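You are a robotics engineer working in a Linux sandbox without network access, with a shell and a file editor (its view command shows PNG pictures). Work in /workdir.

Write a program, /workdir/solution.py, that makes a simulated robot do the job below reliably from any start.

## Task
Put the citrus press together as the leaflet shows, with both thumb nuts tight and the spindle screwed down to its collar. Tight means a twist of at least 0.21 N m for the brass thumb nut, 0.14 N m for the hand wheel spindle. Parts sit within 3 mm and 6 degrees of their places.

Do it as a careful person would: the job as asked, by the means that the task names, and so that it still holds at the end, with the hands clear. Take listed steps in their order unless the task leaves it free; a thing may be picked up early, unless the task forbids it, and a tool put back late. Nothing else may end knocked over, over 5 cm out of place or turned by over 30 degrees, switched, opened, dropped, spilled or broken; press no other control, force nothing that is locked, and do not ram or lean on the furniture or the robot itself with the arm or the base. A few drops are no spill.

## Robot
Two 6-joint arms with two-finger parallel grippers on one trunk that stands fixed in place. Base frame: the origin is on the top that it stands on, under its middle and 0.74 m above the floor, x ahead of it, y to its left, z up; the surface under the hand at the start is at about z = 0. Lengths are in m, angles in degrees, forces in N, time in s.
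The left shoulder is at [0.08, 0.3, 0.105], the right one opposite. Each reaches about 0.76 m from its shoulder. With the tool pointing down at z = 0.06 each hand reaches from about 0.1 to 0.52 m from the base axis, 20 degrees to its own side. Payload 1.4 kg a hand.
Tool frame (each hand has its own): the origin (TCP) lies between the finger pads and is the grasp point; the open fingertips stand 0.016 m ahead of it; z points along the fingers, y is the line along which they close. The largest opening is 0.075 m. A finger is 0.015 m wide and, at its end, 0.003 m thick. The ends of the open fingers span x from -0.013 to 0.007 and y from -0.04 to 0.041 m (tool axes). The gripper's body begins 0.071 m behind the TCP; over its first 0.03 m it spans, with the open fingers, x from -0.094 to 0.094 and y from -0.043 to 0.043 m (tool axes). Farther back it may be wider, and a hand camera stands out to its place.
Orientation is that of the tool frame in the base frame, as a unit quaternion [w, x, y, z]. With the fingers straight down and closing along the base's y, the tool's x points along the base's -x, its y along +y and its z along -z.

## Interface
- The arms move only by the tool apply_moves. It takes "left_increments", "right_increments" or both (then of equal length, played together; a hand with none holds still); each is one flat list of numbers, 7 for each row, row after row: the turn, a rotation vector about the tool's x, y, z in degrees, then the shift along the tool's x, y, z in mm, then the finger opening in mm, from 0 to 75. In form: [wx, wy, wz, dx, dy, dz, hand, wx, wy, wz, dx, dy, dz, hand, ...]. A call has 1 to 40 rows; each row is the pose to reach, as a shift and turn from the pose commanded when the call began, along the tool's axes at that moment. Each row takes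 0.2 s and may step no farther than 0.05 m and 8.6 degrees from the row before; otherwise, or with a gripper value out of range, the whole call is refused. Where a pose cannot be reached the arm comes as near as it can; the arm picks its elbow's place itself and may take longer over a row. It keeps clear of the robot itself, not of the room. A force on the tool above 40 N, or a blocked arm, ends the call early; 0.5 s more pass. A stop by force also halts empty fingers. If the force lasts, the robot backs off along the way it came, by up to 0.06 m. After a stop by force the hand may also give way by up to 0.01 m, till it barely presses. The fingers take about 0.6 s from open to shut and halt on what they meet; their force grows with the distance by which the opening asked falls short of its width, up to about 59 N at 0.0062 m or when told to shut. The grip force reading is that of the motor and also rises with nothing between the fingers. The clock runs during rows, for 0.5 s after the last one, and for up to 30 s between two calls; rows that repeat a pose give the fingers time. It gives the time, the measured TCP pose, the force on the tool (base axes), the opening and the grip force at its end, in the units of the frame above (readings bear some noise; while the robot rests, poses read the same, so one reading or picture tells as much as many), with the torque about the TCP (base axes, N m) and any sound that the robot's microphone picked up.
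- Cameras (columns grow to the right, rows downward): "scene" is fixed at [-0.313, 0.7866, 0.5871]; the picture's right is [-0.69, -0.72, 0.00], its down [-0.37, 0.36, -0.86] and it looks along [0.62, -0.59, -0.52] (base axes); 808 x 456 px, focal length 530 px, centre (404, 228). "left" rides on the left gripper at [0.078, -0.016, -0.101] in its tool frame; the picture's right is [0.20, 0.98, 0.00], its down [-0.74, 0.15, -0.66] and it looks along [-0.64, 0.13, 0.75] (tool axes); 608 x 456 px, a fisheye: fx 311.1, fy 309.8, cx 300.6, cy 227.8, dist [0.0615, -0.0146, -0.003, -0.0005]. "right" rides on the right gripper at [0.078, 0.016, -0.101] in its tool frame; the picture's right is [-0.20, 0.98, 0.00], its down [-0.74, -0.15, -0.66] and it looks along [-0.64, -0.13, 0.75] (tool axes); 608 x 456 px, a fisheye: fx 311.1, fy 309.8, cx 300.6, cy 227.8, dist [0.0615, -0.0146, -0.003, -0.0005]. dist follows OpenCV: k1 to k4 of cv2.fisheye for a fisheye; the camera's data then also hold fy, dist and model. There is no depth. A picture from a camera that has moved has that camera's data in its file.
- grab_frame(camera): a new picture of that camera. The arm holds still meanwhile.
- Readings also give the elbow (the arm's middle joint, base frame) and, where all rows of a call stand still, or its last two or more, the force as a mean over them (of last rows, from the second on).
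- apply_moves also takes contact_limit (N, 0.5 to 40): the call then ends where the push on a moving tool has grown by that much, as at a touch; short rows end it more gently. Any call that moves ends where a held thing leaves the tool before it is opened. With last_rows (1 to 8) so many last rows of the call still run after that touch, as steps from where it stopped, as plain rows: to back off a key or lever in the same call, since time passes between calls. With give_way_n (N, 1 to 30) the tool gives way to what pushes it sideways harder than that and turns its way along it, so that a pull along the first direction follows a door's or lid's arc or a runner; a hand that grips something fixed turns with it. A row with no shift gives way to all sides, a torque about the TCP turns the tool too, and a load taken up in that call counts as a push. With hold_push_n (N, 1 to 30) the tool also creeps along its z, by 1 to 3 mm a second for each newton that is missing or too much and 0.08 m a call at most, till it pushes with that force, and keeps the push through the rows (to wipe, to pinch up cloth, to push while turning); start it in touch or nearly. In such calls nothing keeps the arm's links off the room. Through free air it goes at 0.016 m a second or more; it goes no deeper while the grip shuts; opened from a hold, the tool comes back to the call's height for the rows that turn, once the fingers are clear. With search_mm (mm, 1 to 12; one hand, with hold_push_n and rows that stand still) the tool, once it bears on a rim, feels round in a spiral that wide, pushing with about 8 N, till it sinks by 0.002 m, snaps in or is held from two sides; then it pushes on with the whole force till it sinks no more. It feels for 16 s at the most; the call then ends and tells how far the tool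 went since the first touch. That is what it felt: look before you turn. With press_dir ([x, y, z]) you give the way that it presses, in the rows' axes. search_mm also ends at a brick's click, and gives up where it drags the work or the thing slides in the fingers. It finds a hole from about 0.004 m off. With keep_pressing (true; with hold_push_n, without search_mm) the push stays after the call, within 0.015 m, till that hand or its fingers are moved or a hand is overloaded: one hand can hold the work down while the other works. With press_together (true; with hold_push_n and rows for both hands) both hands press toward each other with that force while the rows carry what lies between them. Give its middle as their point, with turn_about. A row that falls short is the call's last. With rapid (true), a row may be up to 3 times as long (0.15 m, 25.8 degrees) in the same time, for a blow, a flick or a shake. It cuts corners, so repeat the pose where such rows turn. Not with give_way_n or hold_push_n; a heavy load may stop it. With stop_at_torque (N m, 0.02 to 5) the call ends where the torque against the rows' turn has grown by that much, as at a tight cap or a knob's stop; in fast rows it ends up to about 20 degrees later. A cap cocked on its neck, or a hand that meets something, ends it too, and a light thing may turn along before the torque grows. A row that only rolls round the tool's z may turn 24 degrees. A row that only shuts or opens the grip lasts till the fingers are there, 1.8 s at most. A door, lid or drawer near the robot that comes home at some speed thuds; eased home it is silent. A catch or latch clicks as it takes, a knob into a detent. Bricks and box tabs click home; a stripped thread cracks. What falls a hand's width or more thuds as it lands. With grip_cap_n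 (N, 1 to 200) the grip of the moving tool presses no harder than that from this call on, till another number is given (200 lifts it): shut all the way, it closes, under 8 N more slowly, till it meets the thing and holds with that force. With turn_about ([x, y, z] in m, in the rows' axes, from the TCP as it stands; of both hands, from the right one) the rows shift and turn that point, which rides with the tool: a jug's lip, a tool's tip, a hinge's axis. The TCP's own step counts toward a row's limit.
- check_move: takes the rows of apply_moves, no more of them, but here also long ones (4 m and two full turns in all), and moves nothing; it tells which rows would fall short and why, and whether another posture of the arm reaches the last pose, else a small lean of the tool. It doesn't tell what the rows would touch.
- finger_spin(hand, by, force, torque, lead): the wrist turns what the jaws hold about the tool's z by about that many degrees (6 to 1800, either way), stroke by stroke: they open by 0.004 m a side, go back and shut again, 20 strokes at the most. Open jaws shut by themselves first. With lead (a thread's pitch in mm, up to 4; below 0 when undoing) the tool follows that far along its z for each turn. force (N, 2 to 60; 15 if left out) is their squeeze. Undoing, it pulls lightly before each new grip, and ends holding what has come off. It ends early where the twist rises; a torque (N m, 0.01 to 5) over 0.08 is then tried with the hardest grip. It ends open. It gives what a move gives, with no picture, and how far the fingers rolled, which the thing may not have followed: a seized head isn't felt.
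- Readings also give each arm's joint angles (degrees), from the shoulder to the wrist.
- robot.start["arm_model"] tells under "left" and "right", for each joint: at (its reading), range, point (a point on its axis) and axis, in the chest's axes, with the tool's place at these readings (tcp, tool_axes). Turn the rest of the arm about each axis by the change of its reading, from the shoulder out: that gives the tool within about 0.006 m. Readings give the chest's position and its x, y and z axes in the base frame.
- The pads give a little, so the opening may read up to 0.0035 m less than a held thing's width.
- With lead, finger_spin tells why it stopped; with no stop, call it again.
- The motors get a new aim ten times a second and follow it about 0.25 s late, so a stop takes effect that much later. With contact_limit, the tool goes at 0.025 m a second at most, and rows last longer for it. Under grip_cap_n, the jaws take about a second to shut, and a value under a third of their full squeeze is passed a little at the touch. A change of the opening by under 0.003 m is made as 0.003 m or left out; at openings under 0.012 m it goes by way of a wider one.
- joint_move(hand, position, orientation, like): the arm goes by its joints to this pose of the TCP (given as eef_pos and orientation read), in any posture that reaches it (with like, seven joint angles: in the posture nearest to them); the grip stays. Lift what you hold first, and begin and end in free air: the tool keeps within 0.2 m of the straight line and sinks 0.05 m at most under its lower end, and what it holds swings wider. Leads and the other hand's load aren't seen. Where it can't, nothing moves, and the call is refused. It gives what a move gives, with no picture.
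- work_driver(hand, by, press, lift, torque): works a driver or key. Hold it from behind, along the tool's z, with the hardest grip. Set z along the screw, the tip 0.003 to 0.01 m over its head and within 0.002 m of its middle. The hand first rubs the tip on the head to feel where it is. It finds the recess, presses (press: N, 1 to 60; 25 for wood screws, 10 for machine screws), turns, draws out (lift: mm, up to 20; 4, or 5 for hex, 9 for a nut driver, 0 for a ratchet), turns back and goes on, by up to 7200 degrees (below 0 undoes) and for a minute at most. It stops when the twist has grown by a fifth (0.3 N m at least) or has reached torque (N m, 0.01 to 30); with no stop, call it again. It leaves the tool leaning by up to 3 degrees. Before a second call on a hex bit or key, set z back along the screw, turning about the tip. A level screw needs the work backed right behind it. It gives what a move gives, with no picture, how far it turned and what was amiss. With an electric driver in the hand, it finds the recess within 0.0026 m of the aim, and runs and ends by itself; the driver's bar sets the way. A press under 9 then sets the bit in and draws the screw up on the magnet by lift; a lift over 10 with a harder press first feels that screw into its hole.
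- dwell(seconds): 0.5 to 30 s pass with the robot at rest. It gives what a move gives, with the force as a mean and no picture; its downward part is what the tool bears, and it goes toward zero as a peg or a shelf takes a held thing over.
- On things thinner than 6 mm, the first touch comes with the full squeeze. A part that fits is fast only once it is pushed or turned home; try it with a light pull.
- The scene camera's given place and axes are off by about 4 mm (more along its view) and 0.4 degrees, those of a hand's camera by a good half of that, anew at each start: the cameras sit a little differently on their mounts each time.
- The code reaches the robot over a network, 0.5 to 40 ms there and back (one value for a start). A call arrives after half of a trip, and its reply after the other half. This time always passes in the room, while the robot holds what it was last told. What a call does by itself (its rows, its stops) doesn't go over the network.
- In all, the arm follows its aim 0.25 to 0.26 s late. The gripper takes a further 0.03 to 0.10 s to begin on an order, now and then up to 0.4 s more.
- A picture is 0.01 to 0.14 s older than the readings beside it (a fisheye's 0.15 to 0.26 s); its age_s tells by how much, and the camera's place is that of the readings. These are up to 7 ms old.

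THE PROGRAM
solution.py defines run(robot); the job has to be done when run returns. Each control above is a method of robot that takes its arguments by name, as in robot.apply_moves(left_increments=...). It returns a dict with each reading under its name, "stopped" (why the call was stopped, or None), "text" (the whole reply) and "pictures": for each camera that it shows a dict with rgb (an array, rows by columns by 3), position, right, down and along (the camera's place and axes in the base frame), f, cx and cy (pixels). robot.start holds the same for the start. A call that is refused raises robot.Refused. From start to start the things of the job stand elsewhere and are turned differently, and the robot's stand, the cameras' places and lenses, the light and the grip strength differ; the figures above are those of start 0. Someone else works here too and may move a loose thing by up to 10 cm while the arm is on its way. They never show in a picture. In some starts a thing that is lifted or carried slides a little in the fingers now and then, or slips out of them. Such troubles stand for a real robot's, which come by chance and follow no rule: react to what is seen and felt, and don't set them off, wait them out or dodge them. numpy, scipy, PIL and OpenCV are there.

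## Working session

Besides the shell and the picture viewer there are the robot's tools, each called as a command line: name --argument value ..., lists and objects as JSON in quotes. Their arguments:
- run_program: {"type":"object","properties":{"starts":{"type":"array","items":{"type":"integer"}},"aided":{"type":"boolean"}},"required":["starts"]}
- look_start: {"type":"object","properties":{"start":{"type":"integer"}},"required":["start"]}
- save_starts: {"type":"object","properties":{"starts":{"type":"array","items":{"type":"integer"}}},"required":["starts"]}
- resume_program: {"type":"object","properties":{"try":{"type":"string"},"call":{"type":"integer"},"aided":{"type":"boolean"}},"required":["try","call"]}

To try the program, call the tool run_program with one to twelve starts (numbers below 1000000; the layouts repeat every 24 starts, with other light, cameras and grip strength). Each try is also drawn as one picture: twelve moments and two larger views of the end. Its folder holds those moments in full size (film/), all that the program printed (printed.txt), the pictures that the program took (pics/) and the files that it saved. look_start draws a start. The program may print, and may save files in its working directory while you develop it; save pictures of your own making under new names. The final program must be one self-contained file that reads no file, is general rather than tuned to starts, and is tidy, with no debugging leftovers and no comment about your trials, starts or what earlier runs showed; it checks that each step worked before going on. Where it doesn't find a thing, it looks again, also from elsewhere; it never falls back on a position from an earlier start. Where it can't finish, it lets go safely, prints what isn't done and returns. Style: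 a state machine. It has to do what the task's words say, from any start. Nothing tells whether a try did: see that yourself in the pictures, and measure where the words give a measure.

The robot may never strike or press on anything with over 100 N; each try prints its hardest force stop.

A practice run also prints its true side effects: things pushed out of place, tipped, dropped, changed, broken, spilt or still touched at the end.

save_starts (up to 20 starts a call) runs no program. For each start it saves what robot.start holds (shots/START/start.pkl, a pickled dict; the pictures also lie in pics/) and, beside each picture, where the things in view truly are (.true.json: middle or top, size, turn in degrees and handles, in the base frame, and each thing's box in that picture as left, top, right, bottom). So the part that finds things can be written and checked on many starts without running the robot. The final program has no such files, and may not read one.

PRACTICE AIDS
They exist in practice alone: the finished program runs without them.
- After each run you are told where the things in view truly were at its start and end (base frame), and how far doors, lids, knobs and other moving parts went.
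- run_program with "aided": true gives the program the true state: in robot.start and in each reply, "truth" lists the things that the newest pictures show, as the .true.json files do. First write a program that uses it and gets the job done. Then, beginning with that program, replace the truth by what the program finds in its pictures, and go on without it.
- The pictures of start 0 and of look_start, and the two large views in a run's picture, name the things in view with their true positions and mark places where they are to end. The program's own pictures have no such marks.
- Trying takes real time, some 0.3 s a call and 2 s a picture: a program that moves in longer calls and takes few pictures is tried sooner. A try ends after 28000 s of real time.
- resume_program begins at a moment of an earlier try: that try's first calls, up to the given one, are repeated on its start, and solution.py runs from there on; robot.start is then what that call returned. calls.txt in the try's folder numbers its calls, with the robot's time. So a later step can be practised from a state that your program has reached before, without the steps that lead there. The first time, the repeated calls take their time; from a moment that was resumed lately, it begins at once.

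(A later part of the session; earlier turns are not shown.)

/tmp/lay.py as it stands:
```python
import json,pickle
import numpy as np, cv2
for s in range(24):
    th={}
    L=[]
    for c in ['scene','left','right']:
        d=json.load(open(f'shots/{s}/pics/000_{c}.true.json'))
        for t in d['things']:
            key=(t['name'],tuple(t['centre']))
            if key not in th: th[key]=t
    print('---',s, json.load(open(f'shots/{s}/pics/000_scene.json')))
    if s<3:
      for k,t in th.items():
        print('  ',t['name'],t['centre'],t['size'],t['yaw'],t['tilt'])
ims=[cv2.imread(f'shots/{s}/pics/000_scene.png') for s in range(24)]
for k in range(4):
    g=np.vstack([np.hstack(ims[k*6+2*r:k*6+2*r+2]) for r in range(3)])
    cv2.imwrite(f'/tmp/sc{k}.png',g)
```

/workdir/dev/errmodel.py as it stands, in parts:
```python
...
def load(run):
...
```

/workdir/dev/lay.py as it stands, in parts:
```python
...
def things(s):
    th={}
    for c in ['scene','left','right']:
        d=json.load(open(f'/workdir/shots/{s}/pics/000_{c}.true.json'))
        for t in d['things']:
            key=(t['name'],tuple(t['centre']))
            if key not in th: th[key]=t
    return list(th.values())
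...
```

```bash
cd /workdir && cat dev/lib0.py dev/plan0.py
```

```text
import numpy as np, cv2, time, pickle, json
from scipy.spatial.transform import Rotation as Rot
np.set_printoptions(precision=4,suppress=True,linewidth=200)
def q2R(q): return Rot.from_quat([q[1],q[2],q[3],q[0]]).as_matrix()
def R2q(R):
    x,y,z,w=Rot.from_matrix(R).as_quat(); return [float(w),float(x),float(y),float(z)]
def rv(v): return Rot.from_rotvec(np.radians(v)).as_matrix()
def lg(R): return np.degrees(Rot.from_matrix(R).as_rotvec())
def Rx(a): c,s=np.cos(np.radians(a)),np.sin(np.radians(a)); return np.array([[1,0,0],[0,c,-s],[0,s,c]])
def Ry(a): c,s=np.cos(np.radians(a)),np.sin(np.radians(a)); return np.array([[c,0,s],[0,1,0],[-s,0,c]])
def Rz(a): c,s=np.cos(np.radians(a)),np.sin(np.radians(a)); return np.array([[c,-s,0],[s,c,0],[0,0,1]])
DOWN=np.diag([-1.,1,-1])
R0=np.array([[0,0,1.],[0,1,0],[-1,0,0]])
def ori(yaw=0,pitch=0,roll=0): return Rz(yaw)@Ry(-pitch)@DOWN@Rz(roll)
SIDE={'left':1,'right':-1}
L1,FX,FZ,L3,TZ,TX=0.264,0.245,0.06,0.074,0.1663,0.044
L2=np.hypot(FX,FZ);FA=np.degrees(np.arctan2(FZ,FX))
def limits(h):
    a=(-173,148) if h=='left' else (-148,173)
    return np.array([a,(-88,118),(2,175),(-88,88),(-88,88),(-118,118)],float)
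def fk(h,a,full=False):
    A=Rz(a[0]);S=np.array([.06,.3*SIDE[h],.105])+A@[.02,0,0]
    B=A@Ry(a[1]);E=S+B@[0,0,L1]
    C=B@Ry(a[2]-90);P=E+C@[FX,0,FZ]
    D=C@Ry(a[3]);W=P+D@[L3,0,0]
    R=D@Rz(a[4])@Rx(a[5])@R0
    p=W+R@[TX,0,TZ]
    return (p,R,(S,E,P,W),(A,B,C,D)) if full else (p,R)
def ik(h,p,R):
    W=p-R@[TX,0,TZ]-[.06,.3*SIDE[h],.105]
    a1=np.degrees(np.arctan2(W[1],W[0]))
    M=Rz(a1).T@R@R0.T
    a5=np.degrees(np.arcsin(np.clip(M[1,0],-1,1)));t=np.degrees(np.arctan2(-M[2,0],M[0,0]));a6=np.degrees(np.arctan2(-M[1,2],M[1,1]))
    x=np.hypot(W[0],W[1])-.02-L3*np.cos(np.radians(t));z=W[2]+L3*np.sin(np.radians(t))
    c=(x*x+z*z-L1*L1-L2*L2)/(2*L1*L2)
    if abs(c)>1: return None
    e=np.arccos(c)
    a2=np.degrees(np.arctan2(x,z)-np.arctan2(L2*np.sin(e),L1+L2*c));a3=np.degrees(e)+FA
    return np.array([a1,a2,a3,t-a2-a3+90,a5,a6])
def margin(h,a):
    if a is None: return -99
    l=limits(h);return min((a-l[:,0]).min(),(l[:,1]-a).min())
def joints(h,r):
    q=r[h+'_joint angles'];s=SIDE[h];return np.array([-s*q[0],q[1],q[3],q[4],s*(q[5]-90),-s*q[6]])
def CAM(h): return np.array([.078,-.016*SIDE[h],-.101])
def look(h,P,az,tilt,dist,off=20):
    R=ori(az,tilt);d=R@np.array([-np.sin(np.radians(off)),0.1*SIDE[h],np.cos(np.radians(off))]);d/=np.linalg.norm(d)
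    return np.array(P)-d*dist-R@CAM(h),R
LOG=[]
def slim(r): 
    o={k:v for k,v in r.items() if k not in('pictures','text','arm_model')}
    return o
class Arm:
    def __init__(s,robot,h):
        s.r=robot;s.h=h;s.last=robot.start;s.p,s.R=s.meas();s.g=75;s.quiet=False
    def meas(s): return np.array(s.last[s.h+'_eef_pos']),q2R(s.last[s.h+'_orientation'])
    def play(s,poses,hold=1,**kw):
        poses=list(poses)+[poses[-1]]*hold
        while poses:
            now,poses=poses[:40],poses[40:]
            rows=[]
            for p,R,g in now: rows+=[*lg(s.R.T@R),*(s.R.T@(p-s.p)*1000),g]
            t=time.time()
            s.last=s.r.apply_moves(**{s.h+'_increments':[float(x) for x in rows]},**kw)
            s.p,s.R,s.g=now[-1]
            if s.last['stopped'] or any('out of reach' in k for k in s.last):
                print('!!',s.last['stopped'],[v for k,v in s.last.items() if 'out of reach' in k]);s.p,s.R=s.meas();break
        mp,mR=s.meas()
        LOG.append(('move',s.h,s.p,s.R,slim(s.last)))
        if not s.quiet: print(s.h,'go',np.round(s.p,4),'err',np.round((mp-s.p)*1000,1),np.round(lg(mR@s.R.T),2),'F',s.last[s.h+'_force'],'T',s.last[s.h+'_ft_torque'],'q',joints(s.h,s.last),'g',s.last[s.h+'_opening'],s.last[s.h+'_gripper_force'],s.last['stopped'],'rt %.2f'%(time.time()-t),[k for k in s.last if 'reach' in k or 'sound' in k])
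        return s.last
    def go(s,p=None,R=None,g=None,step=30,astep=7,hold=1,**kw):
        p=s.p if p is None else np.array(p,float);R=s.R if R is None else R;g=s.g if g is None else g
        w=lg(s.R.T@R)
        n=max(1,int(np.ceil(max(np.linalg.norm(p-s.p)*1000/step,np.linalg.norm(w)/astep))))
        return s.play([(s.p+(p-s.p)*i/n,s.R@rv(w*i/n),g) for i in range(1,n+1)],hold,**kw)
    def jpath(s,a0,a1,g):
        ts=np.linspace(0,1,201);out=[];lp,lR=fk(s.h,a0)
        for t in ts[1:]:
            p,R=fk(s.h,a0+(a1-a0)*t)
            if np.linalg.norm(p-lp)>.04 or np.linalg.norm(lg(lR.T@R))>7 or t==1: out.append((p,R,g));lp,lR=p,R
        return out
    def jgo(s,targets,g=None,hold=2,**kw):
        g=s.g if g is None else g
        a=ik(s.h,s.p,s.R);poses=[]
        for t in targets:
            b=ik(s.h,*t) if len(t)==2 else np.array(t,float)
            assert margin(s.h,b)>0,(t,b)
            poses+=s.jpath(a,b,g);a=b
        return s.play(poses,hold,**kw)
    def snap(s,tag='',cam=None):
        cam=cam or s.h
        r=s.r.grab_frame(camera=cam);pic=dict(r['pictures'][cam]);
        pic['png']=cv2.imencode('.png',pic.pop('rgb')[:,:,::-1])[1]
        LOG.append(('pic',cam,tag,pic,slim(s.last),r.get('truth')));return r
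def dump(): pickle.dump(LOG,open('log.pkl','wb'))
def find(r,name): return [t for t in r['truth'] if t['name']==name]
def rots(axis,deg):
    a=np.radians(deg);c,s=np.cos(a),np.sin(a);R=np.zeros(np.shape(a)+(3,3));i,j=(axis+1)%3,(axis+2)%3
    R[...,axis,axis]=1;R[...,i,i]=c;R[...,j,j]=c;R[...,i,j]=-s;R[...,j,i]=s;return R
def hand_spheres(h,g):
    S=[]
    for s in(1,-1):
        for x,z,r in((1,11,5),(0,3,6),(-2,-8,8),(-14,-8,8),(-3,-22,10),(-18,-22,10),(-33,-22,10),(-5,-42,13),(-25,-42,13),(-45,-42,13),(-65,-45,13),(-85,-48,12)):
            S.append((x,s*(g/2+r*.7),z,r))
    S+=[(x,y,-78,24) for x in(-14,-44,-74) for y in(-24,24)]
    S+=[(-44,0,z,33) for z in(-110,-140,-170)]+[(83,-16*SIDE[h],-107,20),(50,-10*SIDE[h],-114,13),(25,-6*SIDE[h],-118,13),(0,0,-120,13)]
    return np.array(S)*1e-3
def spheres(h,Q,g=75,extra=None):
    Q=np.atleast_2d(Q);A=rots(2,Q[:,0]);S=np.array([.06,.3*SIDE[h],.105])+A[:,:,0]*.02
    B=A@rots(1,Q[:,1]);E=S+B[:,:,2]*L1;C=B@rots(1,Q[:,2]-90);P=E+C@[FX,0,FZ];D=C@rots(1,Q[:,3]);W=P+D[:,:,0]*L3
    R=D@rots(2,Q[:,4])@rots(0,Q[:,5])@R0;p=W+R@[TX,0,TZ]
    H=hand_spheres(h,g)
    if extra is not None: H=np.vstack([extra,H])
    X=[p[:,None]+np.einsum('nij,kj->nki',R,H[:,:3])];r=list(H[:,3])
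    for o,F,v,rad in[(W,D,(0,0,.065),.037),(W,D,(-.035,0,.045),.03),(P,D,(0,0,0),.04)]+[(E,C,(x,0,.06),.038) for x in(.2,.16,.12,.08)]+[(E,C,(.03,0,.04),.055),(E,C,(0,0,0),.055)]+[(S,B,(0,0,z),.042) for z in(.2,.15,.1,.05)]:
        X.append((o+F@np.array(v))[:,None]);r.append(rad)
    return np.concatenate(X,1),np.array(r),len(H)
class World:
    def __init__(s): s.cyl=[(0,0,.05,.11),(-.03,0,.035,.25),(-.08,0,.04,.45)]+[(.06,y,.05,.15) for y in(.3,-.3)];s.box=[]
    def truth(s,T,skip=()):
        for t in T:
            if t['name'] in skip: continue
            c=t['centre'];sx,sy,sz=t['size'];u=Rz(t['yaw'])[:2,0]
            if t['name']=='press base':
                s.box.append((c[0],c[1],t['yaw'],.095,.06,.018))
                for k in(1,-1): s.cyl.append((*(c[:2]+k*.072*u),.008,.242))
            elif t['name']=='hand wheel spindle': s.cyl.append((c[0],c[1],.045,.05))
            elif abs(sx-sy)<.002: s.cyl.append((c[0],c[1],sx/2,t['foot_top_z'][1]))
            else: s.box.append((c[0],c[1],t['yaw'],sx/2,sy/2,t['foot_top_z'][1]))
            if t['name']=='leaflet': s.box.append((*(c[:2]+.6*Rz(t['yaw'])[:2,1]),t['yaw'],2,.48,2))
        return s
    def dist(s,X):
        d=X[...,2].copy()
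        for x,y,r,z in s.cyl:
            a=np.hypot(X[...,0]-x,X[...,1]-y)-r;b=X[...,2]-z;d=np.minimum(d,np.hypot(np.maximum(a,0),np.maximum(b,0))+np.minimum(np.maximum(a,b),0))
        for x,y,yaw,hx,hy,z in s.box:
            q=np.abs((X[...,:2]-[x,y])@Rz(yaw)[:2,:2])-[hx,hy];b=X[...,2]-z
            d=np.minimum(d,np.sqrt((np.maximum(q,0)**2).sum(-1)+np.maximum(b,0)**2)+np.minimum(np.maximum(q.max(-1),b),0))
        return d
    def clear(s,h,Q,g=75,other=None,extra=None):
        X,r,n=spheres(h,Q,g,extra);d=(s.dist(X[:,:-4])-r[:-4]).min(1)
        d=np.minimum(d,(np.linalg.norm(X[:,:n,None]-X[:,None,-4:],axis=-1)-r[:n,None]-r[-4:]).min((1,2))+.01)
        if other is not None:
            Y,ro,_=other;d=np.minimum(d,(np.linalg.norm(X[:,::2,None]-Y[0][None,None,::2],axis=-1)-r[::2,None]-ro[::2]).min((1,2))-.02)
        return d
def route(free,h,a,b,rng):
    def ok(u,v):
        n=int(np.abs(u-v).max()/2.5)+2;return free(u+np.linspace(0,1,n)[:,None]*(v-u)).all()
    if ok(a,b): return [b]
    def high(q,k): return q+k*(np.array([q[0],-20,85,55,0,0])-q)
    for k in(.3,.6,1):
        if ok(a,high(a,k)) and ok(high(a,k),high(b,k)) and ok(high(b,k),b): return [high(a,k),high(b,k),b]
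```

```bash
cd /workdir && cat dev/vis0.py dev/fit0.py dev/dims.py dev/em2.py dev/em3.py
```

```text
from lib0 import *
MM=1e-3
class View:
    def __init__(s,pic):
        s.pic=pic;s.bgr=pic['bgr']
        s.R=np.array([pic['right'],pic['down'],pic['along']]).T;u,_,v=np.linalg.svd(s.R);s.R=u@v;s.t=np.array(pic['position'],float)
        s.R0,s.t0=s.R.copy(),s.t.copy()
        s.f=np.array([pic['f'],pic.get('fy',pic['f'])]);s.c=np.array([pic['cx'],pic['cy']]);s.k=pic.get('dist')
        s.h=pic.get('cam');s.read=pic.get('read')
        s.img=cv2.GaussianBlur(np.sqrt(s.bgr.astype(np.float32)/255)*255,(0,0),.7)
        s.mask=None
    def pix(s,X):
        if s.k is None: return X[...,:2]/np.maximum(X[...,2:],1e-6)*s.f+s.c
        r=np.hypot(X[...,0],X[...,1])+1e-12;th=np.arctan2(r,X[...,2]);t2=np.minimum(th*th,1.8);k=s.k
        return X[...,:2]*(th*(1+t2*(k[0]+t2*(k[1]+t2*(k[2]+t2*k[3]))))/r)[...,None]*s.f+s.c
    def proj(s,P,R=None,t=None):
        return s.pix((P-(s.t if t is None else t))@(s.R if R is None else R))
    def rays(s,uv):
        m=(np.asarray(uv,float)-s.c)/s.f;d=np.linalg.norm(m,axis=-1)+1e-12;th=d.copy();k=s.k
        for _ in range(8):
            t2=th*th;th=d/(1+t2*(k[0]+t2*(k[1]+t2*(k[2]+t2*k[3]))))
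        return np.concatenate([m*(np.sin(th)/d)[...,None],np.cos(th)[...,None]],-1)
    def onplane(s,uv,z):
        d=s.rays(uv)@s.R.T;return s.t+d*((z-s.t[2])/d[...,2:])
class Lathe:
    def __init__(s,prof,at=(0,0),smooth=()):
        s.p=np.array(prof,float)*MM;s.at=np.array([at[0],at[1],0])*MM;s.smooth=smooth
        s.z0=s.p[:,1].min()
        g=np.zeros((int((s.p[:,1].max()-s.z0)/.00025)+3,int(s.p[:,0].max()/.00025)+3),np.uint8)
        cv2.fillPoly(g,[np.round((s.p-[0,s.z0])/.00025*16+[0,16]).astype(np.int32)],1,shift=4);s.g=cv2.erode(g,np.ones((3,3)),borderType=cv2.BORDER_REPLICATE)>0
    def inside(s,P):
        Q=P-s.at;i=((Q[...,2]-s.z0)/.00025+1.5).astype(int);j=(np.hypot(Q[...,0],Q[...,1])/.00025+.5).astype(int)
        return s.g[np.clip(i,0,len(s.g)-1),np.minimum(j,s.g.shape[1]-1)]
    def edges(s,eye,step):
        P,T=[],[];e=eye-s.at
        for k,(r,z) in enumerate(s.p):
            if r<=0 or k in s.smooth: continue
            n=max(12,int(round(2*np.pi*r/step/4))*4);a=(np.arange(n)+.5)*2*np.pi/n;c,sn=np.cos(a),np.sin(a)
            P.append(np.c_[r*c,r*sn,np.full(n,z)]);T.append(np.c_[-sn,c,0*a])
        rho=np.hypot(e[0],e[1]);phi=np.arctan2(e[1],e[0])
        for (r0,z0),(r1,z1) in zip(s.p[:-1],s.p[1:]):
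            if z1-z0<.0015 or r0+r1<=0: continue
            c=(r0+(r1-r0)*(e[2]-z0)/(z1-z0))/rho
            if abs(c)>=1: continue
            n=max(1,int(round(np.hypot(r1-r0,z1-z0)/step)));u=(np.arange(n)+.5)/n
            for a in(phi+np.arccos(c),phi-np.arccos(c)):
                A=np.array([r0*np.cos(a),r0*np.sin(a),z0]);B=np.array([r1*np.cos(a),r1*np.sin(a),z1])
                P.append(A+u[:,None]*(B-A));T.append(np.tile((B-A)/np.linalg.norm(B-A),(n,1)))
        return np.vstack(P)+s.at,np.vstack(T)
class Box:
    def __init__(s,lo,hi): s.lo=np.array(lo)*MM;s.hi=np.array(hi)*MM
    def inside(s,P): return ((P>s.lo+.0003)&(P<s.hi-.0003)).all(-1)
    def edges(s,eye,step):
        P,T=[],[]
        for a in range(3):
            b,c=(a+1)%3,(a+2)%3;n=max(1,int(round((s.hi[a]-s.lo[a])/step)))
            for u in(s.lo[b],s.hi[b]):
                for v in(s.lo[c],s.hi[c]):
                    p=np.zeros((n,3));p[:,a]=s.lo[a]+(np.arange(n)+.5)/n*(s.hi[a]-s.lo[a]);p[:,b]=u;p[:,c]=v
                    P.append(p);T.append(np.tile(np.eye(3)[a],(n,1)))
        return np.vstack(P),np.vstack(T)
class Shape:
    def __init__(s,*solids): s.solids=solids
    def inside(s,P):
        o=False
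        for q in s.solids: o=o|q.inside(P)
        return o
    def edges(s,eye,step=.003,hide=True):
        E=[q.edges(eye,step) for q in s.solids];P=np.vstack([e[0] for e in E]);T=np.vstack([e[1] for e in E])
        if not hide: return P,T
        d=eye-P;d/=np.linalg.norm(d,axis=1)[:,None]
        ok=~s.inside(P[:,None]+d[:,None]*STEPS[None,:,None]).any(1)
        return P[ok],T[ok]
STEPS=np.r_[0,np.arange(.0008,.012,.0008),np.arange(.012,.08,.0015),np.arange(.08,.2,.005)]
def tube(ro,ri,z0,z1,at=(0,0)): return Lathe([(ri,z0),(ro,z0),(ro,z1),(ri,z1)],at)
D0=dict(ph=14,rri=31,rro=34,rh=18,px=72,r1=8,z1=110,r2=5,z2=226,r3=3.7,z3=241,cw=2,cri=31,ch=6.5,cb=7,cbh=10,yb=8,yh=5,yc=6,bh=10,bx0=35,bx1=75,by=20,si=6.5,ni=4)
def shapes(D):
    g=type('G',(),D)
    post=lambda x:Lathe([(0,g.ph),(g.r1,g.ph),(g.r1,g.z1),(g.r2,g.z1),(g.r2,g.z2),(g.r3,g.z2),(g.r3,g.z3),(0,g.z3)],(x,0))
    return {
 'press base':Shape(Box((-95,-60,0),(95,60,g.ph)),tube(g.rro,g.rri,g.ph,g.rh),post(g.px),post(-g.px)),
 'steel juice cup':Shape(Lathe([(0,0),(29,0),(29,50),(29-g.cw,50),(29-g.cw,2),(0,2)])),
 'yellow pulp sieve':Shape(Lathe([(0,0),(18,0),(25,14),(29.5,14),(29.5,26),(26.5,26),(16,2),(0,2)])),
 'funnel cradle':Shape(tube(40,g.cri,0,12),tube(13,g.ch,0,12,(g.px,0)),tube(13,g.ch,0,12,(-g.px,0)),Box((38,-g.cb,2),(61,g.cb,g.cbh)),Box((-61,-g.cb,2),(-38,g.cb,g.cbh))),
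 'press funnel':Shape(Lathe([(12,0),(15,0),(15,4),(30,22),(30,30),(36,30),(36,44),(33,44),(33,32),(27,32),(27,24),(12,4)])),
 'orange reamer cone':Shape(Lathe([(0,0),(31.5,0),(31.5,3),(24,3),(22,20),(15,34),(5,41),(0,41)],smooth=(4,5,6))),
 'press dome':Shape(Lathe([(0,0),(30.5,0),(30.5,22),(27,34),(20,42),(9,47),(9,58),(0,58)],smooth=(2,3,4))),
 'green yoke':Shape(tube(17,g.yc,0,14),tube(13,g.yh,0,14,(g.px,0)),tube(13,g.yh,0,14,(-g.px,0)),Box((14,-g.yb,0),(62,g.yb,14)),Box((-62,-g.yb,0),(-14,g.yb,14))),
 'long black sleeve':Shape(tube(9.5,g.si,0,90)),
 'brass thumb nut':Shape(tube(14,g.ni,0,16)),
 'beech peg board':Shape(Box((-85,-28,0),(85,28,g.bh)),Box((g.bx0,-g.by,g.bh),(g.bx1,g.by,50))),
 }
def tpose(t): return np.array([t['centre'][0],t['centre'][1],t['foot_top_z'][0]]),Rz(t['yaw'])
def overlay(v,items,k=2,R=None,t=None):
    im=cv2.resize(v.bgr,None,fx=k,fy=k,interpolation=cv2.INTER_CUBIC)
    for sh,(p,Ro) in items:
        P,T=sh.edges((v.t-p)@Ro,.002)
        for u in v.proj(P@Ro.T+p):
            u=(u+.5)*k-.5
            if 0<=u[0]<im.shape[1] and 0<=u[1]<im.shape[0]: im[int(u[1]+.5)%im.shape[0],int(u[0]+.5)%im.shape[1]]=(0,0,255) 
    return im
from vis0 import *
from show import *
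from lay import things
import os
def openmask(h):
    f=f'/workdir/dev/mask_{h}.png'
    if not os.path.exists(f):
        ims=[p['bgr'].max(2) for r in('004_start0','005_start0') for p in pics(r)[:27] if p['cam']==h]
        m=(np.percentile(ims,50,axis=0)<(70 if h=='left' else 88)).astype(np.uint8)
        m=cv2.dilate(cv2.morphologyEx(m,cv2.MORPH_CLOSE,np.ones((7,7))),np.ones((9,9)));m[400:]=1
        cv2.imwrite(f,m*255)
    return cv2.imread(f,0)>0
def prep(v):
    v.gx=cv2.Sobel(v.img,-1,1,0)/8;v.gy=cv2.Sobel(v.img,-1,0,1)/8
    v.mask=openmask(v.h)
def samp(im,uv): 
    u=uv.astype(np.float32);return cv2.remap(im,u[...,0],u[...,1],cv2.INTER_LINEAR)
def valid(v,uv):
    i=np.round(uv).astype(int);ok=(i[:,0]>3)&(i[:,0]<604)&(i[:,1]>3)&(i[:,1]<452)
    ok[ok]=~v.mask[i[ok,1],i[ok,0]];return ok
def collect(v,items,px=4,occl=True):
    Ps,Ts,I=[],[],[]
    for k,(sh,(p,Ro)) in enumerate(items):
        dist=np.linalg.norm(v.t-p)
        if ((p-v.t)@v.R[:,2])<.3*dist: continue
        P,T=sh.edges((v.t-p)@Ro,max(.0015,px*dist/311));Ps.append(P@Ro.T+p);Ts.append(T@Ro.T);I.append(np.full(len(P),k))
    P,T,I=np.vstack(Ps),np.vstack(Ts),np.concatenate(I)
    uv=v.proj(P);ok=valid(v,uv);P,T,I,uv=P[ok],T[ok],I[ok],uv[ok]
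    d=v.proj(P+T*1e-4)-uv;L=np.linalg.norm(d,axis=1);n=np.c_[-d[:,1],d[:,0]]/(L[:,None]+1e-12)
    ok=L*np.linalg.norm(P-v.t,axis=1)/311/1e-4>.25
    return P[ok],n[ok],uv[ok],I[ok]
def strength(v,uv,n):
    g=samp(v.gx,uv)*n[:,None,:1]+samp(v.gy,uv)*n[:,None,1:]
    return np.linalg.norm(g,axis=-1)
def match(v,uv,n,rng,sig):
    o=np.arange(-rng,rng+.01,.5);s=strength(v,uv[:,None]+o[None,:,None]*n[:,None],n)
    pk=np.zeros_like(s,bool);pk[:,1:-1]=(s[:,1:-1]>s[:,:-2])&(s[:,1:-1]>=s[:,2:])
    w=pk*s*s/(s*s+6**2);j=(w*np.exp(-.5*(o/sig)**2)).argmax(1).clip(1,len(o)-2);i=np.arange(len(j))
    a,b,c=s[i,j-1],s[i,j],s[i,j+1]
    return o[j]+.25*(a-c)/np.minimum(a-2*b+c,-1e-6)*pk[i,j],w[i,j]
def coarse(v,items,rng=24):
    best=None;R0=v.R.copy()
    for roll in(-3,-1.5,0,1.5,3):
        v.R=R0@Rz(roll);P,n,uv,I=collect(v,items,8)
        o=np.arange(-rng,rng+1,2)/311*57.3
        g=np.array([(a,b,0) for a in o for b in o]);Rs=Rot.from_rotvec(np.radians(g)).as_matrix()
        X=(P-v.t)@v.R;U=v.pix(np.einsum('nj,kji->nki',X,Rs))
        s=strength(v,U,n);sc=(s/(s+6)).mean(0);k=sc.argmax()
        if best is None or sc[k]>best[0]: best=(sc[k],v.R@Rs[k])
    v.R=best[1];return best[0]
def fitcam(v,items,sched=(5,4,3,3,2,2,1.5,1.5,1,1,1)):
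    for sig in sched:
        P,n,uv,I=collect(v,items);d,w=match(v,uv,n,2.5*sig,sig);w=w/(1+(d/sig)**2)**2
        J=[]
        for k in range(6):
            e=np.zeros(6);e[k]=1
            J.append(((v.proj(P,v.R@rv(e[:3]*.01),v.t+e[3:]*1e-5)-uv)*n).sum(1)*100)
        J=np.array(J).T;H=J.T@(J*w[:,None]);pri=np.diag([0,0,0,1,1,1])/10**2*sig**2*4
        x=np.linalg.solve(H+pri+1e-6*np.eye(6),J.T@(w*d)-pri@np.r_[0,0,0,(v.t-v.t0)*1000])
        v.R=v.R@rv(x[:3]);v.t=v.t+x[3:]*1e-3
    return w.mean(),np.sqrt(np.diag(np.linalg.inv(H+pri)))
if __name__=='__main__':
    S=shapes(D0);T=[t for t in things(0) if t['name'] in S];items=[(S[t['name']],tpose(t)) for t in T]
    out={}
    for run in('005_start0','005_start24'):
        for i,p in enumerate(pics(run)):
            v=View(p);prep(v);c=coarse(v,items);q,sd=fitcam(v,items)
            Rt=q2R(v.read[v.h+'_orientation']);pt=np.array(v.read[v.h+'_eef_pos']);dR=v.R@v.R0.T
            tcp=v.t+dR@(pt-v.t0)
            print(run,i,v.h,'%.2f %.2f'%(c,q),np.round(joints(v.h,v.read)),'rot(tool)',np.round(Rt.T@lg(dR),2),'dcam',np.round((v.t-v.t0)*1000,1),'dtcp',np.round((tcp-pt)*1000,1))
            out[run,i]=(v.R,v.t)
    pickle.dump(out,open('/workdir/dev/cams.pkl','wb'))
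from vis0 import *
D0=dict(ph=14,rri=30,rro=34,rh=18,px=72,r1=8,z1=110,r2=5,z2=226,r3=3.7,z3=241,cupr0=26.5,cupr1=29,cupri=27,
 s0=19,s1=23,sz=12,sri=26.5,smr=16,smz=2,cro=40,cri=31,ch=6.5,cb=7,cbh=10,ceye=13,
 f0=13.5,fz0=6,f1=29,fz1=22,fz2=26,fri=33,fz3=32,fr3=27,fsi=10,
 oz=3,o1=23.5,oz1=20,o2=20,oz2=30,o3=11,oz3=38,
 dz1=24,d2=26,dz2=35,d3=19,dz3=42,dk=10,dkz=46,
 yb=8,yh=6,yc=6,yeye=13,ybh=14,ybz=0,bh=10,bx0=35,bx1=75,by=20,si=6,so=9.5,ni=4,nb=9.5,nz=4.5,nr=14,nt=16)
def shapes(D):
    g=type('G',(),D)
    post=lambda x:Lathe([(0,g.ph),(g.r1,g.ph),(g.r1,g.z1),(g.r2,g.z1),(g.r2,g.z2),(g.r3,g.z2),(g.r3,g.z3),(0,g.z3)],(x,0))
    return {
 'press base':Shape(Box((-95,-60,0),(95,60,g.ph)),tube(g.rro,g.rri,g.ph,g.rh),post(g.px),post(-g.px)),
 'steel juice cup':Shape(Lathe([(0,0),(g.cupr0,0),(g.cupr1,50),(g.cupri,50),(g.cupr0-2,2),(0,2)])),
 'yellow pulp sieve':Shape(Lathe([(0,0),(g.s0,0),(g.s1,g.sz),(29.5,g.sz),(29.5,26),(g.sri,26),(g.smr,g.smz),(0,g.smz)])),
 'funnel cradle':Shape(tube(g.cro,g.cri,0,12),tube(g.ceye,g.ch,0,12,(g.px,0)),tube(g.ceye,g.ch,0,12,(-g.px,0)),Box((38,-g.cb,2),(61,g.cb,g.cbh)),Box((-61,-g.cb,2),(-38,g.cb,g.cbh))),
 'press funnel':Shape(Lathe([(g.fsi,0),(g.f0,0),(g.f0,g.fz0),(g.f1,g.fz1),(g.f1,g.fz2),(36,g.fz2),(36,44),(g.fri,44),(g.fri,g.fz3),(g.fr3,g.fz3),(g.fr3,24),(g.fsi,7)])),
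 'orange reamer cone':Shape(Lathe([(0,0),(31.5,0),(31.5,g.oz),(g.o1,g.oz),(g.o1,g.oz1),(g.o2,g.oz2),(g.o3,g.oz3),(0,41)],smooth=(4,5,6))),
 'press dome':Shape(Lathe([(0,0),(30.5,0),(30.5,g.dz1),(g.d2,g.dz2),(g.d3,g.dz3),(g.dk,g.dkz),(g.dk,58),(0,58)],smooth=(2,3,4))),
 'green yoke':Shape(tube(17,g.yc,0,14),tube(g.yeye,g.yh,0,14,(g.px,0)),tube(g.yeye,g.yh,0,14,(-g.px,0)),Box((14,-g.yb,g.ybz),(62,g.yb,g.ybh)),Box((-62,-g.yb,g.ybz),(-14,g.yb,g.ybh))),
 'long black sleeve':Shape(tube(g.so,g.si,0,90)),
 'brass thumb nut':Shape(Lathe([(g.ni,0),(g.nb,0),(g.nb,g.nz),(g.nr,g.nz),(g.nr,g.nt),(g.ni,g.nt)])),
 'beech peg board':Shape(Box((-85,-28,0),(85,28,g.bh)),Box((g.bx0,-g.by,g.bh),(g.bx1,g.by,50))),
 }
from errmodel import *
def grav(h,q):
    p,R,(S,E,P,W),(A,B,C,D)=fk(h,q,True);ax,o=jac(h,q)
    m=[(1,1.4,(S+E)/2),(2,.9,E*.4+P*.6+C[:,2]*.055),(3,.45,W+D[:,2]*.05),(4,.4,W+R[:,2]*.0),(5,.55,W+R[:,2]*.07+R[:,0]*.008)]
    return np.array([sum(ax[j]@np.cross(c-o[j],[0,0,-9.81*k]) for l,k,c in m if l>=j) for j in range(6)])
def feats(d):
    J=toq(d);q=np.radians(d['q']);g=grav(d['h'],d['q']);F={}
    F['off']=(J,2.);F['cam']=(np.block([[d['R0']*.25,np.zeros((3,3))],[np.zeros((3,3)),d['R0']*2]]),1.)
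    F['grav']=(J*g,.5);F['gsign']=(J*np.tanh(g/.1),.3);F['dir']=(J*np.tanh((d['q']-d['qc'])/.2),.3)
    F['sin']=(np.hstack([J*np.sin(q),J*np.cos(q)]),1.);F['gain']=(J*(q-np.radians([0,0,90,45,0,0])),1.);F['sin2']=(np.hstack([J*np.sin(2*q),J*np.cos(2*q)]),.5)
    p,R,(S,E,P,W),(A,B,C,D)=fk(d['h'],d['q'],True)
    def six(Fm,o): return np.block([[Fm*.3,np.zeros((3,3))],[np.cross(Fm.T,d['t0']-o).T*17.45*.3,Fm*2]])
    F['base']=(six(np.eye(3),np.array([.06,.3*SIDE[d['h']],0])),1.)
    F['A']=(six(A,S),1.);F['B']=(six(B,E),1.);F['C']=(six(C,P),1.);F['D']=(six(D,W),1.);F['E']=(six(D@Rz(d['q'][4]),W),1.)
    return F
sets=[]
for s in(0,2,26,7,13,22):
    D=load('007_start%d'%s)
    for h in SIDE:
        X=[d for d in D if d['h']==h and d['sd'][3:].max()<.5];m=np.percentile([d['w'] for d in X],10);X=[d for d in X if d['w']>m]
        for d in X: d['F']=feats(d);d['y']=np.r_[lg(d['R']@d['R0'].T),(d['t']-d['t0'])*1000]
        g=0
        for d in X: g+=d['tag']=='cal';d['g']=g
        sets.append((s,h,X))
Wt=np.array([5,5,5,1,1,1.])
def solve(A,y):
    w=np.ones(len(A))
    for _ in range(4):
        a=(A*Wt[:,None]*w[:,None,None]).reshape(-1,A.shape[2]);x=np.linalg.solve(a.T@a+np.eye(a.shape[1])*.6,a.T@(y*Wt*w[:,None]).ravel())
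        w=1/np.sqrt(1+(((A@x-y)*Wt)**2).mean(1)/1.5)
    return x
def cv(keys):
    res=[]
    for s,h,X in sets:
        A=np.array([np.hstack([d['F'][k][0]*d['F'][k][1] for k in keys]) for d in X]);y=np.array([d['y'] for d in X]);g=np.array([d['g'] for d in X])%8
        for k in range(8):
            if (g==k).any(): res+=list(A[g==k]@solve(A[g!=k],y[g!=k])-y[g==k])
    return np.median(np.abs(res),0)*1.48
if __name__=='__main__':
  keys=['off','cam'];print(keys,cv(keys))
  for it in range(5):
    r={k:cv(keys+[k]) for k in sets[0][2][0]['F'] if k not in keys};k=min(r,key=lambda k:(r[k]*Wt).sum());keys.append(k)
    print(k,r[k],{a:round((b*Wt).sum(),1) for a,b in r.items()})
from em2 import *
np.set_printoptions(precision=2,linewidth=250,formatter={'float':lambda x:'%5.2f'%x})
keys=['off','cam','base','dir','grav','gsign'];sc=dict(off=1,cam=1,base=3,dir=1,grav=1,gsign=1)
out={k:[] for k in keys}
for s,h,X in sets:
    A=np.array([np.hstack([d['F'][k][0]*d['F'][k][1]*sc[k] for k in keys]) for d in X]);y=np.array([d['y'] for d in X]);x=solve(A,y).reshape(-1,6)
    for k,v in zip(keys,x):
        v=v*X[0]['F'][k][1]*sc[k]*({'cam':[.25]*3+[2]*3,'base':[.3]*3+[2]*3}.get(k,1) and np.array({'cam':[.25]*3+[2]*3,'base':[.3]*3+[2]*3}.get(k,1)));out[k].append(v)
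    print('%2d'%s,h[0],*[out[k][-1] for k in('off','cam','base')],np.median(np.abs(A@x.ravel()-y),0)*1.48)
for k in keys: print(k,np.mean(out[k],0),np.std(out[k],0))
print(np.std([grav(d['h'],d['q']) for s,h,X in sets for d in X],0),np.mean([grav(d['h'],d['q']) for s,h,X in sets for d in X],0))
```

```bash
cd /workdir && cat dev/show.py dev/lay.py dev/t5.py dev/t6.py; python3 -c "
import pickle;print(pickle.load(open('dev/dims.pkl','rb')))"; python3 - <<'E'
import sys;sys.path.insert(0,'dev')
from lay import things
for t in things(0): print(t)
E
```

```text
import sys,pickle,cv2,numpy as np
def pics(run):
    L=pickle.load(open(f'/workdir/runs/{run}/log.pkl','rb'));out=[]
    for e in L:
        if e[0]=='pic':
            p=dict(e[3]);p['bgr']=cv2.imdecode(p['png'],1);p['cam']=e[1];p['tag']=e[2];p['read']=e[4];p['truth']=e[5];out.append(p)
    return out
def grid(ims,n,path='/tmp/a.png'):
    h=max(i.shape[0] for i in ims);w=max(i.shape[1] for i in ims)
    ims=[cv2.copyMakeBorder(i,0,h-i.shape[0],0,w-i.shape[1],cv2.BORDER_CONSTANT) for i in ims]
    while len(ims)%n: ims.append(np.zeros_like(ims[0]))
    cv2.imwrite(path,np.vstack([np.hstack(ims[i:i+n]) for i in range(0,len(ims),n)]))
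if __name__=='__main__':
    P=pics(sys.argv[1]);sel=eval(sys.argv[2]);n=int(sys.argv[3]);k=float(sys.argv[4]) if len(sys.argv)>4 else 1
    ims=[]
    for i in sel:
        if i>=len(P): continue
        im=P[i]['bgr']
        if P[i]['cam']!='scene': im=cv2.rotate(im,cv2.ROTATE_180)
        im=cv2.resize(im,None,fx=k,fy=k,interpolation=cv2.INTER_AREA if k<1 else cv2.INTER_CUBIC)
        cv2.putText(im,f"{i} {P[i]['cam'][0]} {P[i]['tag']}",(30,15),0,.5,(0,255,255),1);ims.append(im)
    grid(ims,n);print(len(P))
import json,pickle
import numpy as np, cv2
def things(s):
    th={}
    for c in ['scene','left','right']:
        d=json.load(open(f'/workdir/shots/{s}/pics/000_{c}.true.json'))
        for t in d['things']:
            key=(t['name'],tuple(t['centre']))
            if key not in th: th[key]=t
    return list(th.values())
if __name__=='__main__':
  tiles=[]
  S=400
  def P(x,y): return (int(270-y*S),int(310-x*S))
  col={'press base':(0,120,0),'steel juice cup':(120,120,120),'yellow pulp sieve':(0,220,220),'funnel cradle':(200,150,150),'press funnel':(80,80,200),'orange reamer cone':(0,120,255),'press dome':(200,0,200),'green yoke':(0,200,0),'long black sleeve':(0,0,0),'hand wheel spindle':(255,0,0),'brass thumb nut':(0,160,200),'beech peg board':(100,170,230),'leaflet':(180,180,180)}
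  for s in range(24):
    im=np.full((360,520,3),255,np.uint8)
    for y in(-.3,.3):
        cv2.circle(im,P(.06,y),16,(0,0,0),1); cv2.circle(im,P(.06,y),int(.5*S),(220,220,220),1)
    cv2.circle(im,P(0,0),16,(0,0,0),1)
    T=things(s)
    d=pickle.load(open(f'shots/{s}/start.pkl','rb'))
    for t in T:
        c=t['centre'];a=np.radians(t['yaw']);sx,sy,_=t['size']
        if abs(sx-sy)<.002 and t['tilt']<20:
            cv2.circle(im,P(*c[:2]),int(sx/2*S),col.get(t['name'],(255,200,255)),-1)
        else:
            if t['tilt']>20: sx=0.078
            R=np.array([[np.cos(a),-np.sin(a)],[np.sin(a),np.cos(a)]])
            pts=[P(*(np.array(c[:2])+R@np.array([i*sx/2,j*sy/2]))) for i,j in[(1,1),(1,-1),(-1,-1),(-1,1)]]
            cv2.polylines(im,[np.array(pts)],True,col.get(t['name'],(255,200,255)),2)
            cv2.line(im,P(*c[:2]),P(*(np.array(c[:2])+R@np.array([sx/2,0]))),col.get(t['name'],(255,200,255)),1)
    for h in('left','right'):
        cv2.drawMarker(im,P(*d[h+'_eef_pos'][:2]),(0,0,255))
    cv2.putText(im,f'{s} n={len(T)}',(5,20),0,.6,(0,0,0),2)
    cv2.rectangle(im,(0,0),(519,359),(0,0,0),1)
    tiles.append(im)
    print(s,len(T),d['left_eef_pos'],d['right_eef_pos'],d['chest position'],sorted(set((t['name'],t['tilt'],tuple(t['foot_top_z'])) for t in T if t['tilt']>2)), set(col)-set(t['name'] for t in T))
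  for k in range(2):
    cv2.imwrite(f'/tmp/lay{k}.png',np.vstack([np.hstack(tiles[k*12+3*r:k*12+3*r+3]) for r in range(4)]))
def run(robot):
  try:
    A={h:Arm(robot,h) for h in SIDE}
    for a in A.values(): a.quiet=True
    T=robot.start['truth'];rng=np.random.default_rng(int(robot.start['left_eef_pos'][2]*1e4))
    W=World().truth(T);B=np.array([t for t in T if t['name']=='press base'][0]['centre'])
    parts=[t for t in T if t['name'] not in('leaflet','gold top knob')]
    home={h:np.array([SIDE[h]*25,-25,90,55,0,0.]) for h in SIDE}
    for h in SIDE: A[h].jgo([[ik(h,A[h].p,A[h].R)[0],-20,90,55,0,0],home[h]])
    for h in SIDE:
        o='left' if h=='right' else 'right';other=spheres(o,home[o]);n=0
        free=lambda Q:W.clear(h,Q,other=other)>.02
        for k in range(20000):
            if n%3<2: tgt=B+[0,0,rng.uniform(-.12,.03)];dist=rng.uniform(.17,.36)
            else: tgt=np.array(parts[rng.integers(len(parts))]['centre']);dist=rng.uniform(.14,.22)
            az=np.degrees(np.arctan2(tgt[1]-.3*SIDE[h],tgt[0]-.06))+rng.uniform(-100,100)
            p,R=look(h,tgt,az,rng.uniform(-5,65),dist,rng.uniform(12,25));R=R@Rz(rng.uniform(-15,15));q=ik(h,p,R)
            if margin(h,q)<4 or not free(q)[0]: continue
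            path=route(free,h,ik(h,A[h].p,A[h].R),q,rng)
            if path is None: continue
            A[h].jgo(path);A[h].snap('cal');n+=1
            if n%4==0:
                for j in(1,-1):
                    d=np.array([2,2,2,3,3,3])*j
                    if margin(h,q+d)>1 and W.clear(h,q+d)[0]>.012: A[h].jgo([q+d,q]);A[h].snap('back%d'%j)
            if n==24: break
        A[h].jgo(route(free,h,ik(h,A[h].p,A[h].R),home[h],rng) or [home[h]])
  finally: dump()
def run(robot):
  try:
    np.set_printoptions(precision=2,linewidth=250,formatter={'float':lambda x:'%5.2f'%x})
    for h in SIDE:
        A=Arm(robot,h);A.quiet=True
        A.jgo([[0,-20,90,55,0,0]])
        q0=np.array([0,-10,80,70,20*SIDE[h],-20*SIDE[h]]) if h=='left' else np.array([0,25,45,50,20*SIDE[h],-20*SIDE[h]])
        p,R=fk(h,q0);r=robot.joint_move(hand=h,position=list(p),orientation=R2q(R));A.last=r;A.p,A.R=p,R
        def rep(tag,q): 
            m=ik(h,*A.meas());print(h[0],tag,m-q0,'lag',q-m,A.last[h+'_force'],'%.1f'%A.last['time_s'])
        rep('jm',q0)
        for d in list(np.arange(1,9)*.3)+list(2.4-np.arange(1,9)*.3)+[5,0,-5,0]:
            q=q0+d;A.play([(*fk(h,q),75)],hold=0);rep('%4.1f'%d,q)
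        A.last=robot.dwell(seconds=2);rep('dwel',q)
        for k in range(2):
            A.play([(*fk(h,q0+d*(1 if k else -1)),75) for d in(1.2,1.2,-1.1,-1.1,.9,.9,-.8,-.8,.7,.7,-.6,-.6,.5,.5,-.4,-.4,.3,-.2,0)],hold=0);rep('dith',q0)
        for g in(60,58,54,20,10,5,0):
            A.go(g=g,hold=0);print(g,A.last[h+'_opening'],A.last[h+'_gripper_force'],A.last['time_s'])
  finally: dump()
{'ph': np.float64(16.372751840224392), 'rri': np.float64(28.90851746191935), 'rro': np.float64(32.36050150407756), 'rh': np.float64(20.440655803464143), 'px': np.float64(72.32320913953461), 'r1': np.float64(8.83990090327099), 'z1': np.float64(111.98835389867766), 'r2': np.float64(4.919837070359956), 'z2': np.float64(226.09632142998245), 'r3': np.float64(3.4684549468403567), 'z3': np.float64(241.64307982530244), 'cupr0': np.float64(25.615021439459454), 'cupr1': np.float64(28.986219229597488), 'cupri': np.float64(26.76312402976965), 's0': np.float64(18.79413606878443), 's1': np.float64(26.532534880150898), 'sz': np.float64(13.896482689078079), 'sri': np.float64(26.32965250945585), 'smr': np.float64(16.43986905301928), 'smz': np.float64(2.621453799529533), 'cro': np.float64(39.762385045898185), 'cri': np.float64(32.08405446871296), 'ch': np.float64(5.414183964641226), 'cb': np.float64(7.938093941733729), 'cbh': np.float64(11.4216274486649), 'ceye': np.float64(12.705879936857212), 'f0': np.float64(13.832339080892243), 'fz0': np.float64(5.92482876946843), 'f1': np.float64(30.495485841177953), 'fz1': np.float64(21.764313182489968), 'fz2': np.float64(28.00933732307054), 'fri': np.float64(33.048982811082304), 'fz3': np.float64(30.990379501217014), 'fr3': np.float64(27.15666334890414), 'fsi': np.float64(9.765706238884544), 'oz': np.float64(2.9591277180115156), 'o1': np.float64(22.61603948125688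), 'oz1': np.float64(23.922458867127283), 'o2': np.float64(17.47414498554483), 'oz2': np.float64(33.77550956921576), 'o3': np.float64(8.086271698978713), 'oz3': np.float64(39.39149854518092), 'dz1': np.float64(25.472059473466732), 'd2': np.float64(24.37219386292364), 'dz2': np.float64(37.43648211104705), 'd3': np.float64(21.998095557118532), 'dz3': np.float64(39.802324401526704), 'dk': np.float64(9.794397312189655), 'dkz': np.float64(45.315425932585285), 'yb': np.float64(8.033063013423627), 'yh': np.float64(5.303363941623319), 'yc': np.float64(5.943107982561918), 'yeye': np.float64(12.635492430093986), 'ybh': np.float64(13.434389070441702), 'ybz': np.float64(1.3600588434886105), 'bh': np.float64(9.42599999644207), 'bx0': np.float64(35.22173698346927), 'bx1': np.float64(74.84786532214632), 'by': np.float64(19.95385546451286), 'si': np.float64(4.988070925036149), 'so': np.float64(9.056280563497205), 'ni': np.float64(3.700674612372135), 'nb': np.float64(8.6153817435634), 'nz': np.float64(5.665038800470166), 'nr': np.float64(14.040763538921645), 'nt': np.float64(15.0304807955476)}
{'name': 'press base', 'centre': [0.307, 0.029, 0.121], 'size': [0.19, 0.12, 0.241], 'yaw': -95.0, 'tilt': 0, 'foot_top_z': [0.0, 0.241], 'box': [407, 112, 510, 243]}
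{'name': 'steel juice cup', 'centre': [0.166, 0.151, 0.025], 'size': [0.058, 0.058, 0.05], 'yaw': 4.0, 'tilt': 0, 'foot_top_z': [0.0, 0.05], 'box': [472, 249, 491, 282]}
{'name': 'yellow pulp sieve', 'centre': [0.282, 0.266, 0.013], 'size': [0.059, 0.059, 0.026], 'yaw': -61.0, 'tilt': 0, 'foot_top_z': [0.0, 0.026], 'box': [367, 259, 400, 285]}
{'name': 'funnel cradle', 'centre': [0.167, 0.446, 0.006], 'size': [0.17, 0.08, 0.012], 'yaw': -10.0, 'tilt': 0, 'foot_top_z': [0.0, 0.012], 'box': [317, 323, 380, 398]}
{'name': 'press funnel', 'centre': [0.138, -0.082, 0.022], 'size': [0.072, 0.072, 0.044], 'yaw': -130.0, 'tilt': 0, 'foot_top_z': [0.0, 0.044], 'box': [539, 213, 577, 243]}
{'name': 'orange reamer cone', 'centre': [0.458, 0.072, 0.021], 'size': [0.063, 0.063, 0.041], 'yaw': -145.0, 'tilt': 0, 'foot_top_z': [0.0, 0.041], 'box': [382, 193, 409, 217]}
{'name': 'press dome', 'centre': [0.346, -0.336, 0.029], 'size': [0.061, 0.061, 0.058], 'yaw': 41.0, 'tilt': 0, 'foot_top_z': [0.0, 0.058], 'box': [528, 151, 553, 178]}
{'name': 'green yoke', 'centre': [0.417, 0.273, 0.007], 'size': [0.17, 0.034, 0.014], 'yaw': -109.0, 'tilt': 0, 'foot_top_z': [0.0, 0.014], 'box': [294, 234, 376, 264]}
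{'name': 'long black sleeve', 'centre': [0.419, -0.08, 0.055], 'size': [0.019, 0.019, 0.09], 'yaw': -89.0, 'tilt': 0, 'foot_top_z': [0.01, 0.1], 'box': [450, 155, 459, 193]}
{'name': 'long black sleeve', 'centre': [0.42, -0.132, 0.055], 'size': [0.019, 0.019, 0.09], 'yaw': -89.0, 'tilt': 0, 'foot_top_z': [0.01, 0.1], 'box': [463, 149, 473, 186]}
{'name': 'hand wheel spindle', 'centre': [0.22, -0.296, 0.016], 'size': [0.05, 0.05, 0.078], 'yaw': -31.0, 'tilt': 72, 'foot_top_z': [-0.028, 0.06], 'box': [559, 176, 594, 196]}
{'name': 'brass thumb nut', 'centre': [0.125, 0.09, 0.008], 'size': [0.028, 0.028, 0.016], 'yaw': 0.0, 'tilt': 0, 'foot_top_z': [0.0, 0.016], 'box': [503, 265, 519, 279]}
{'name': 'brass thumb nut', 'centre': [0.589, 0.008, 0.008], 'size': [0.028, 0.028, 0.016], 'yaw': 73.0, 'tilt': 0, 'foot_top_z': [0.0, 0.016], 'box': [373, 175, 385, 185]}
{'name': 'beech peg board', 'centre': [0.42, -0.142, 0.025], 'size': [0.17, 0.056, 0.05], 'yaw': -89.0, 'tilt': 0, 'foot_top_z': [0.0, 0.05], 'box': [448, 157, 499, 202]}
{'name': 'leaflet', 'centre': [0.585, 0.399, 0.133], 'size': [0.42, 0.193, 0.265], 'yaw': -93.0, 'tilt': 0, 'foot_top_z': [0.0, 0.265], 'box': [78, 99, 348, 307]}
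```

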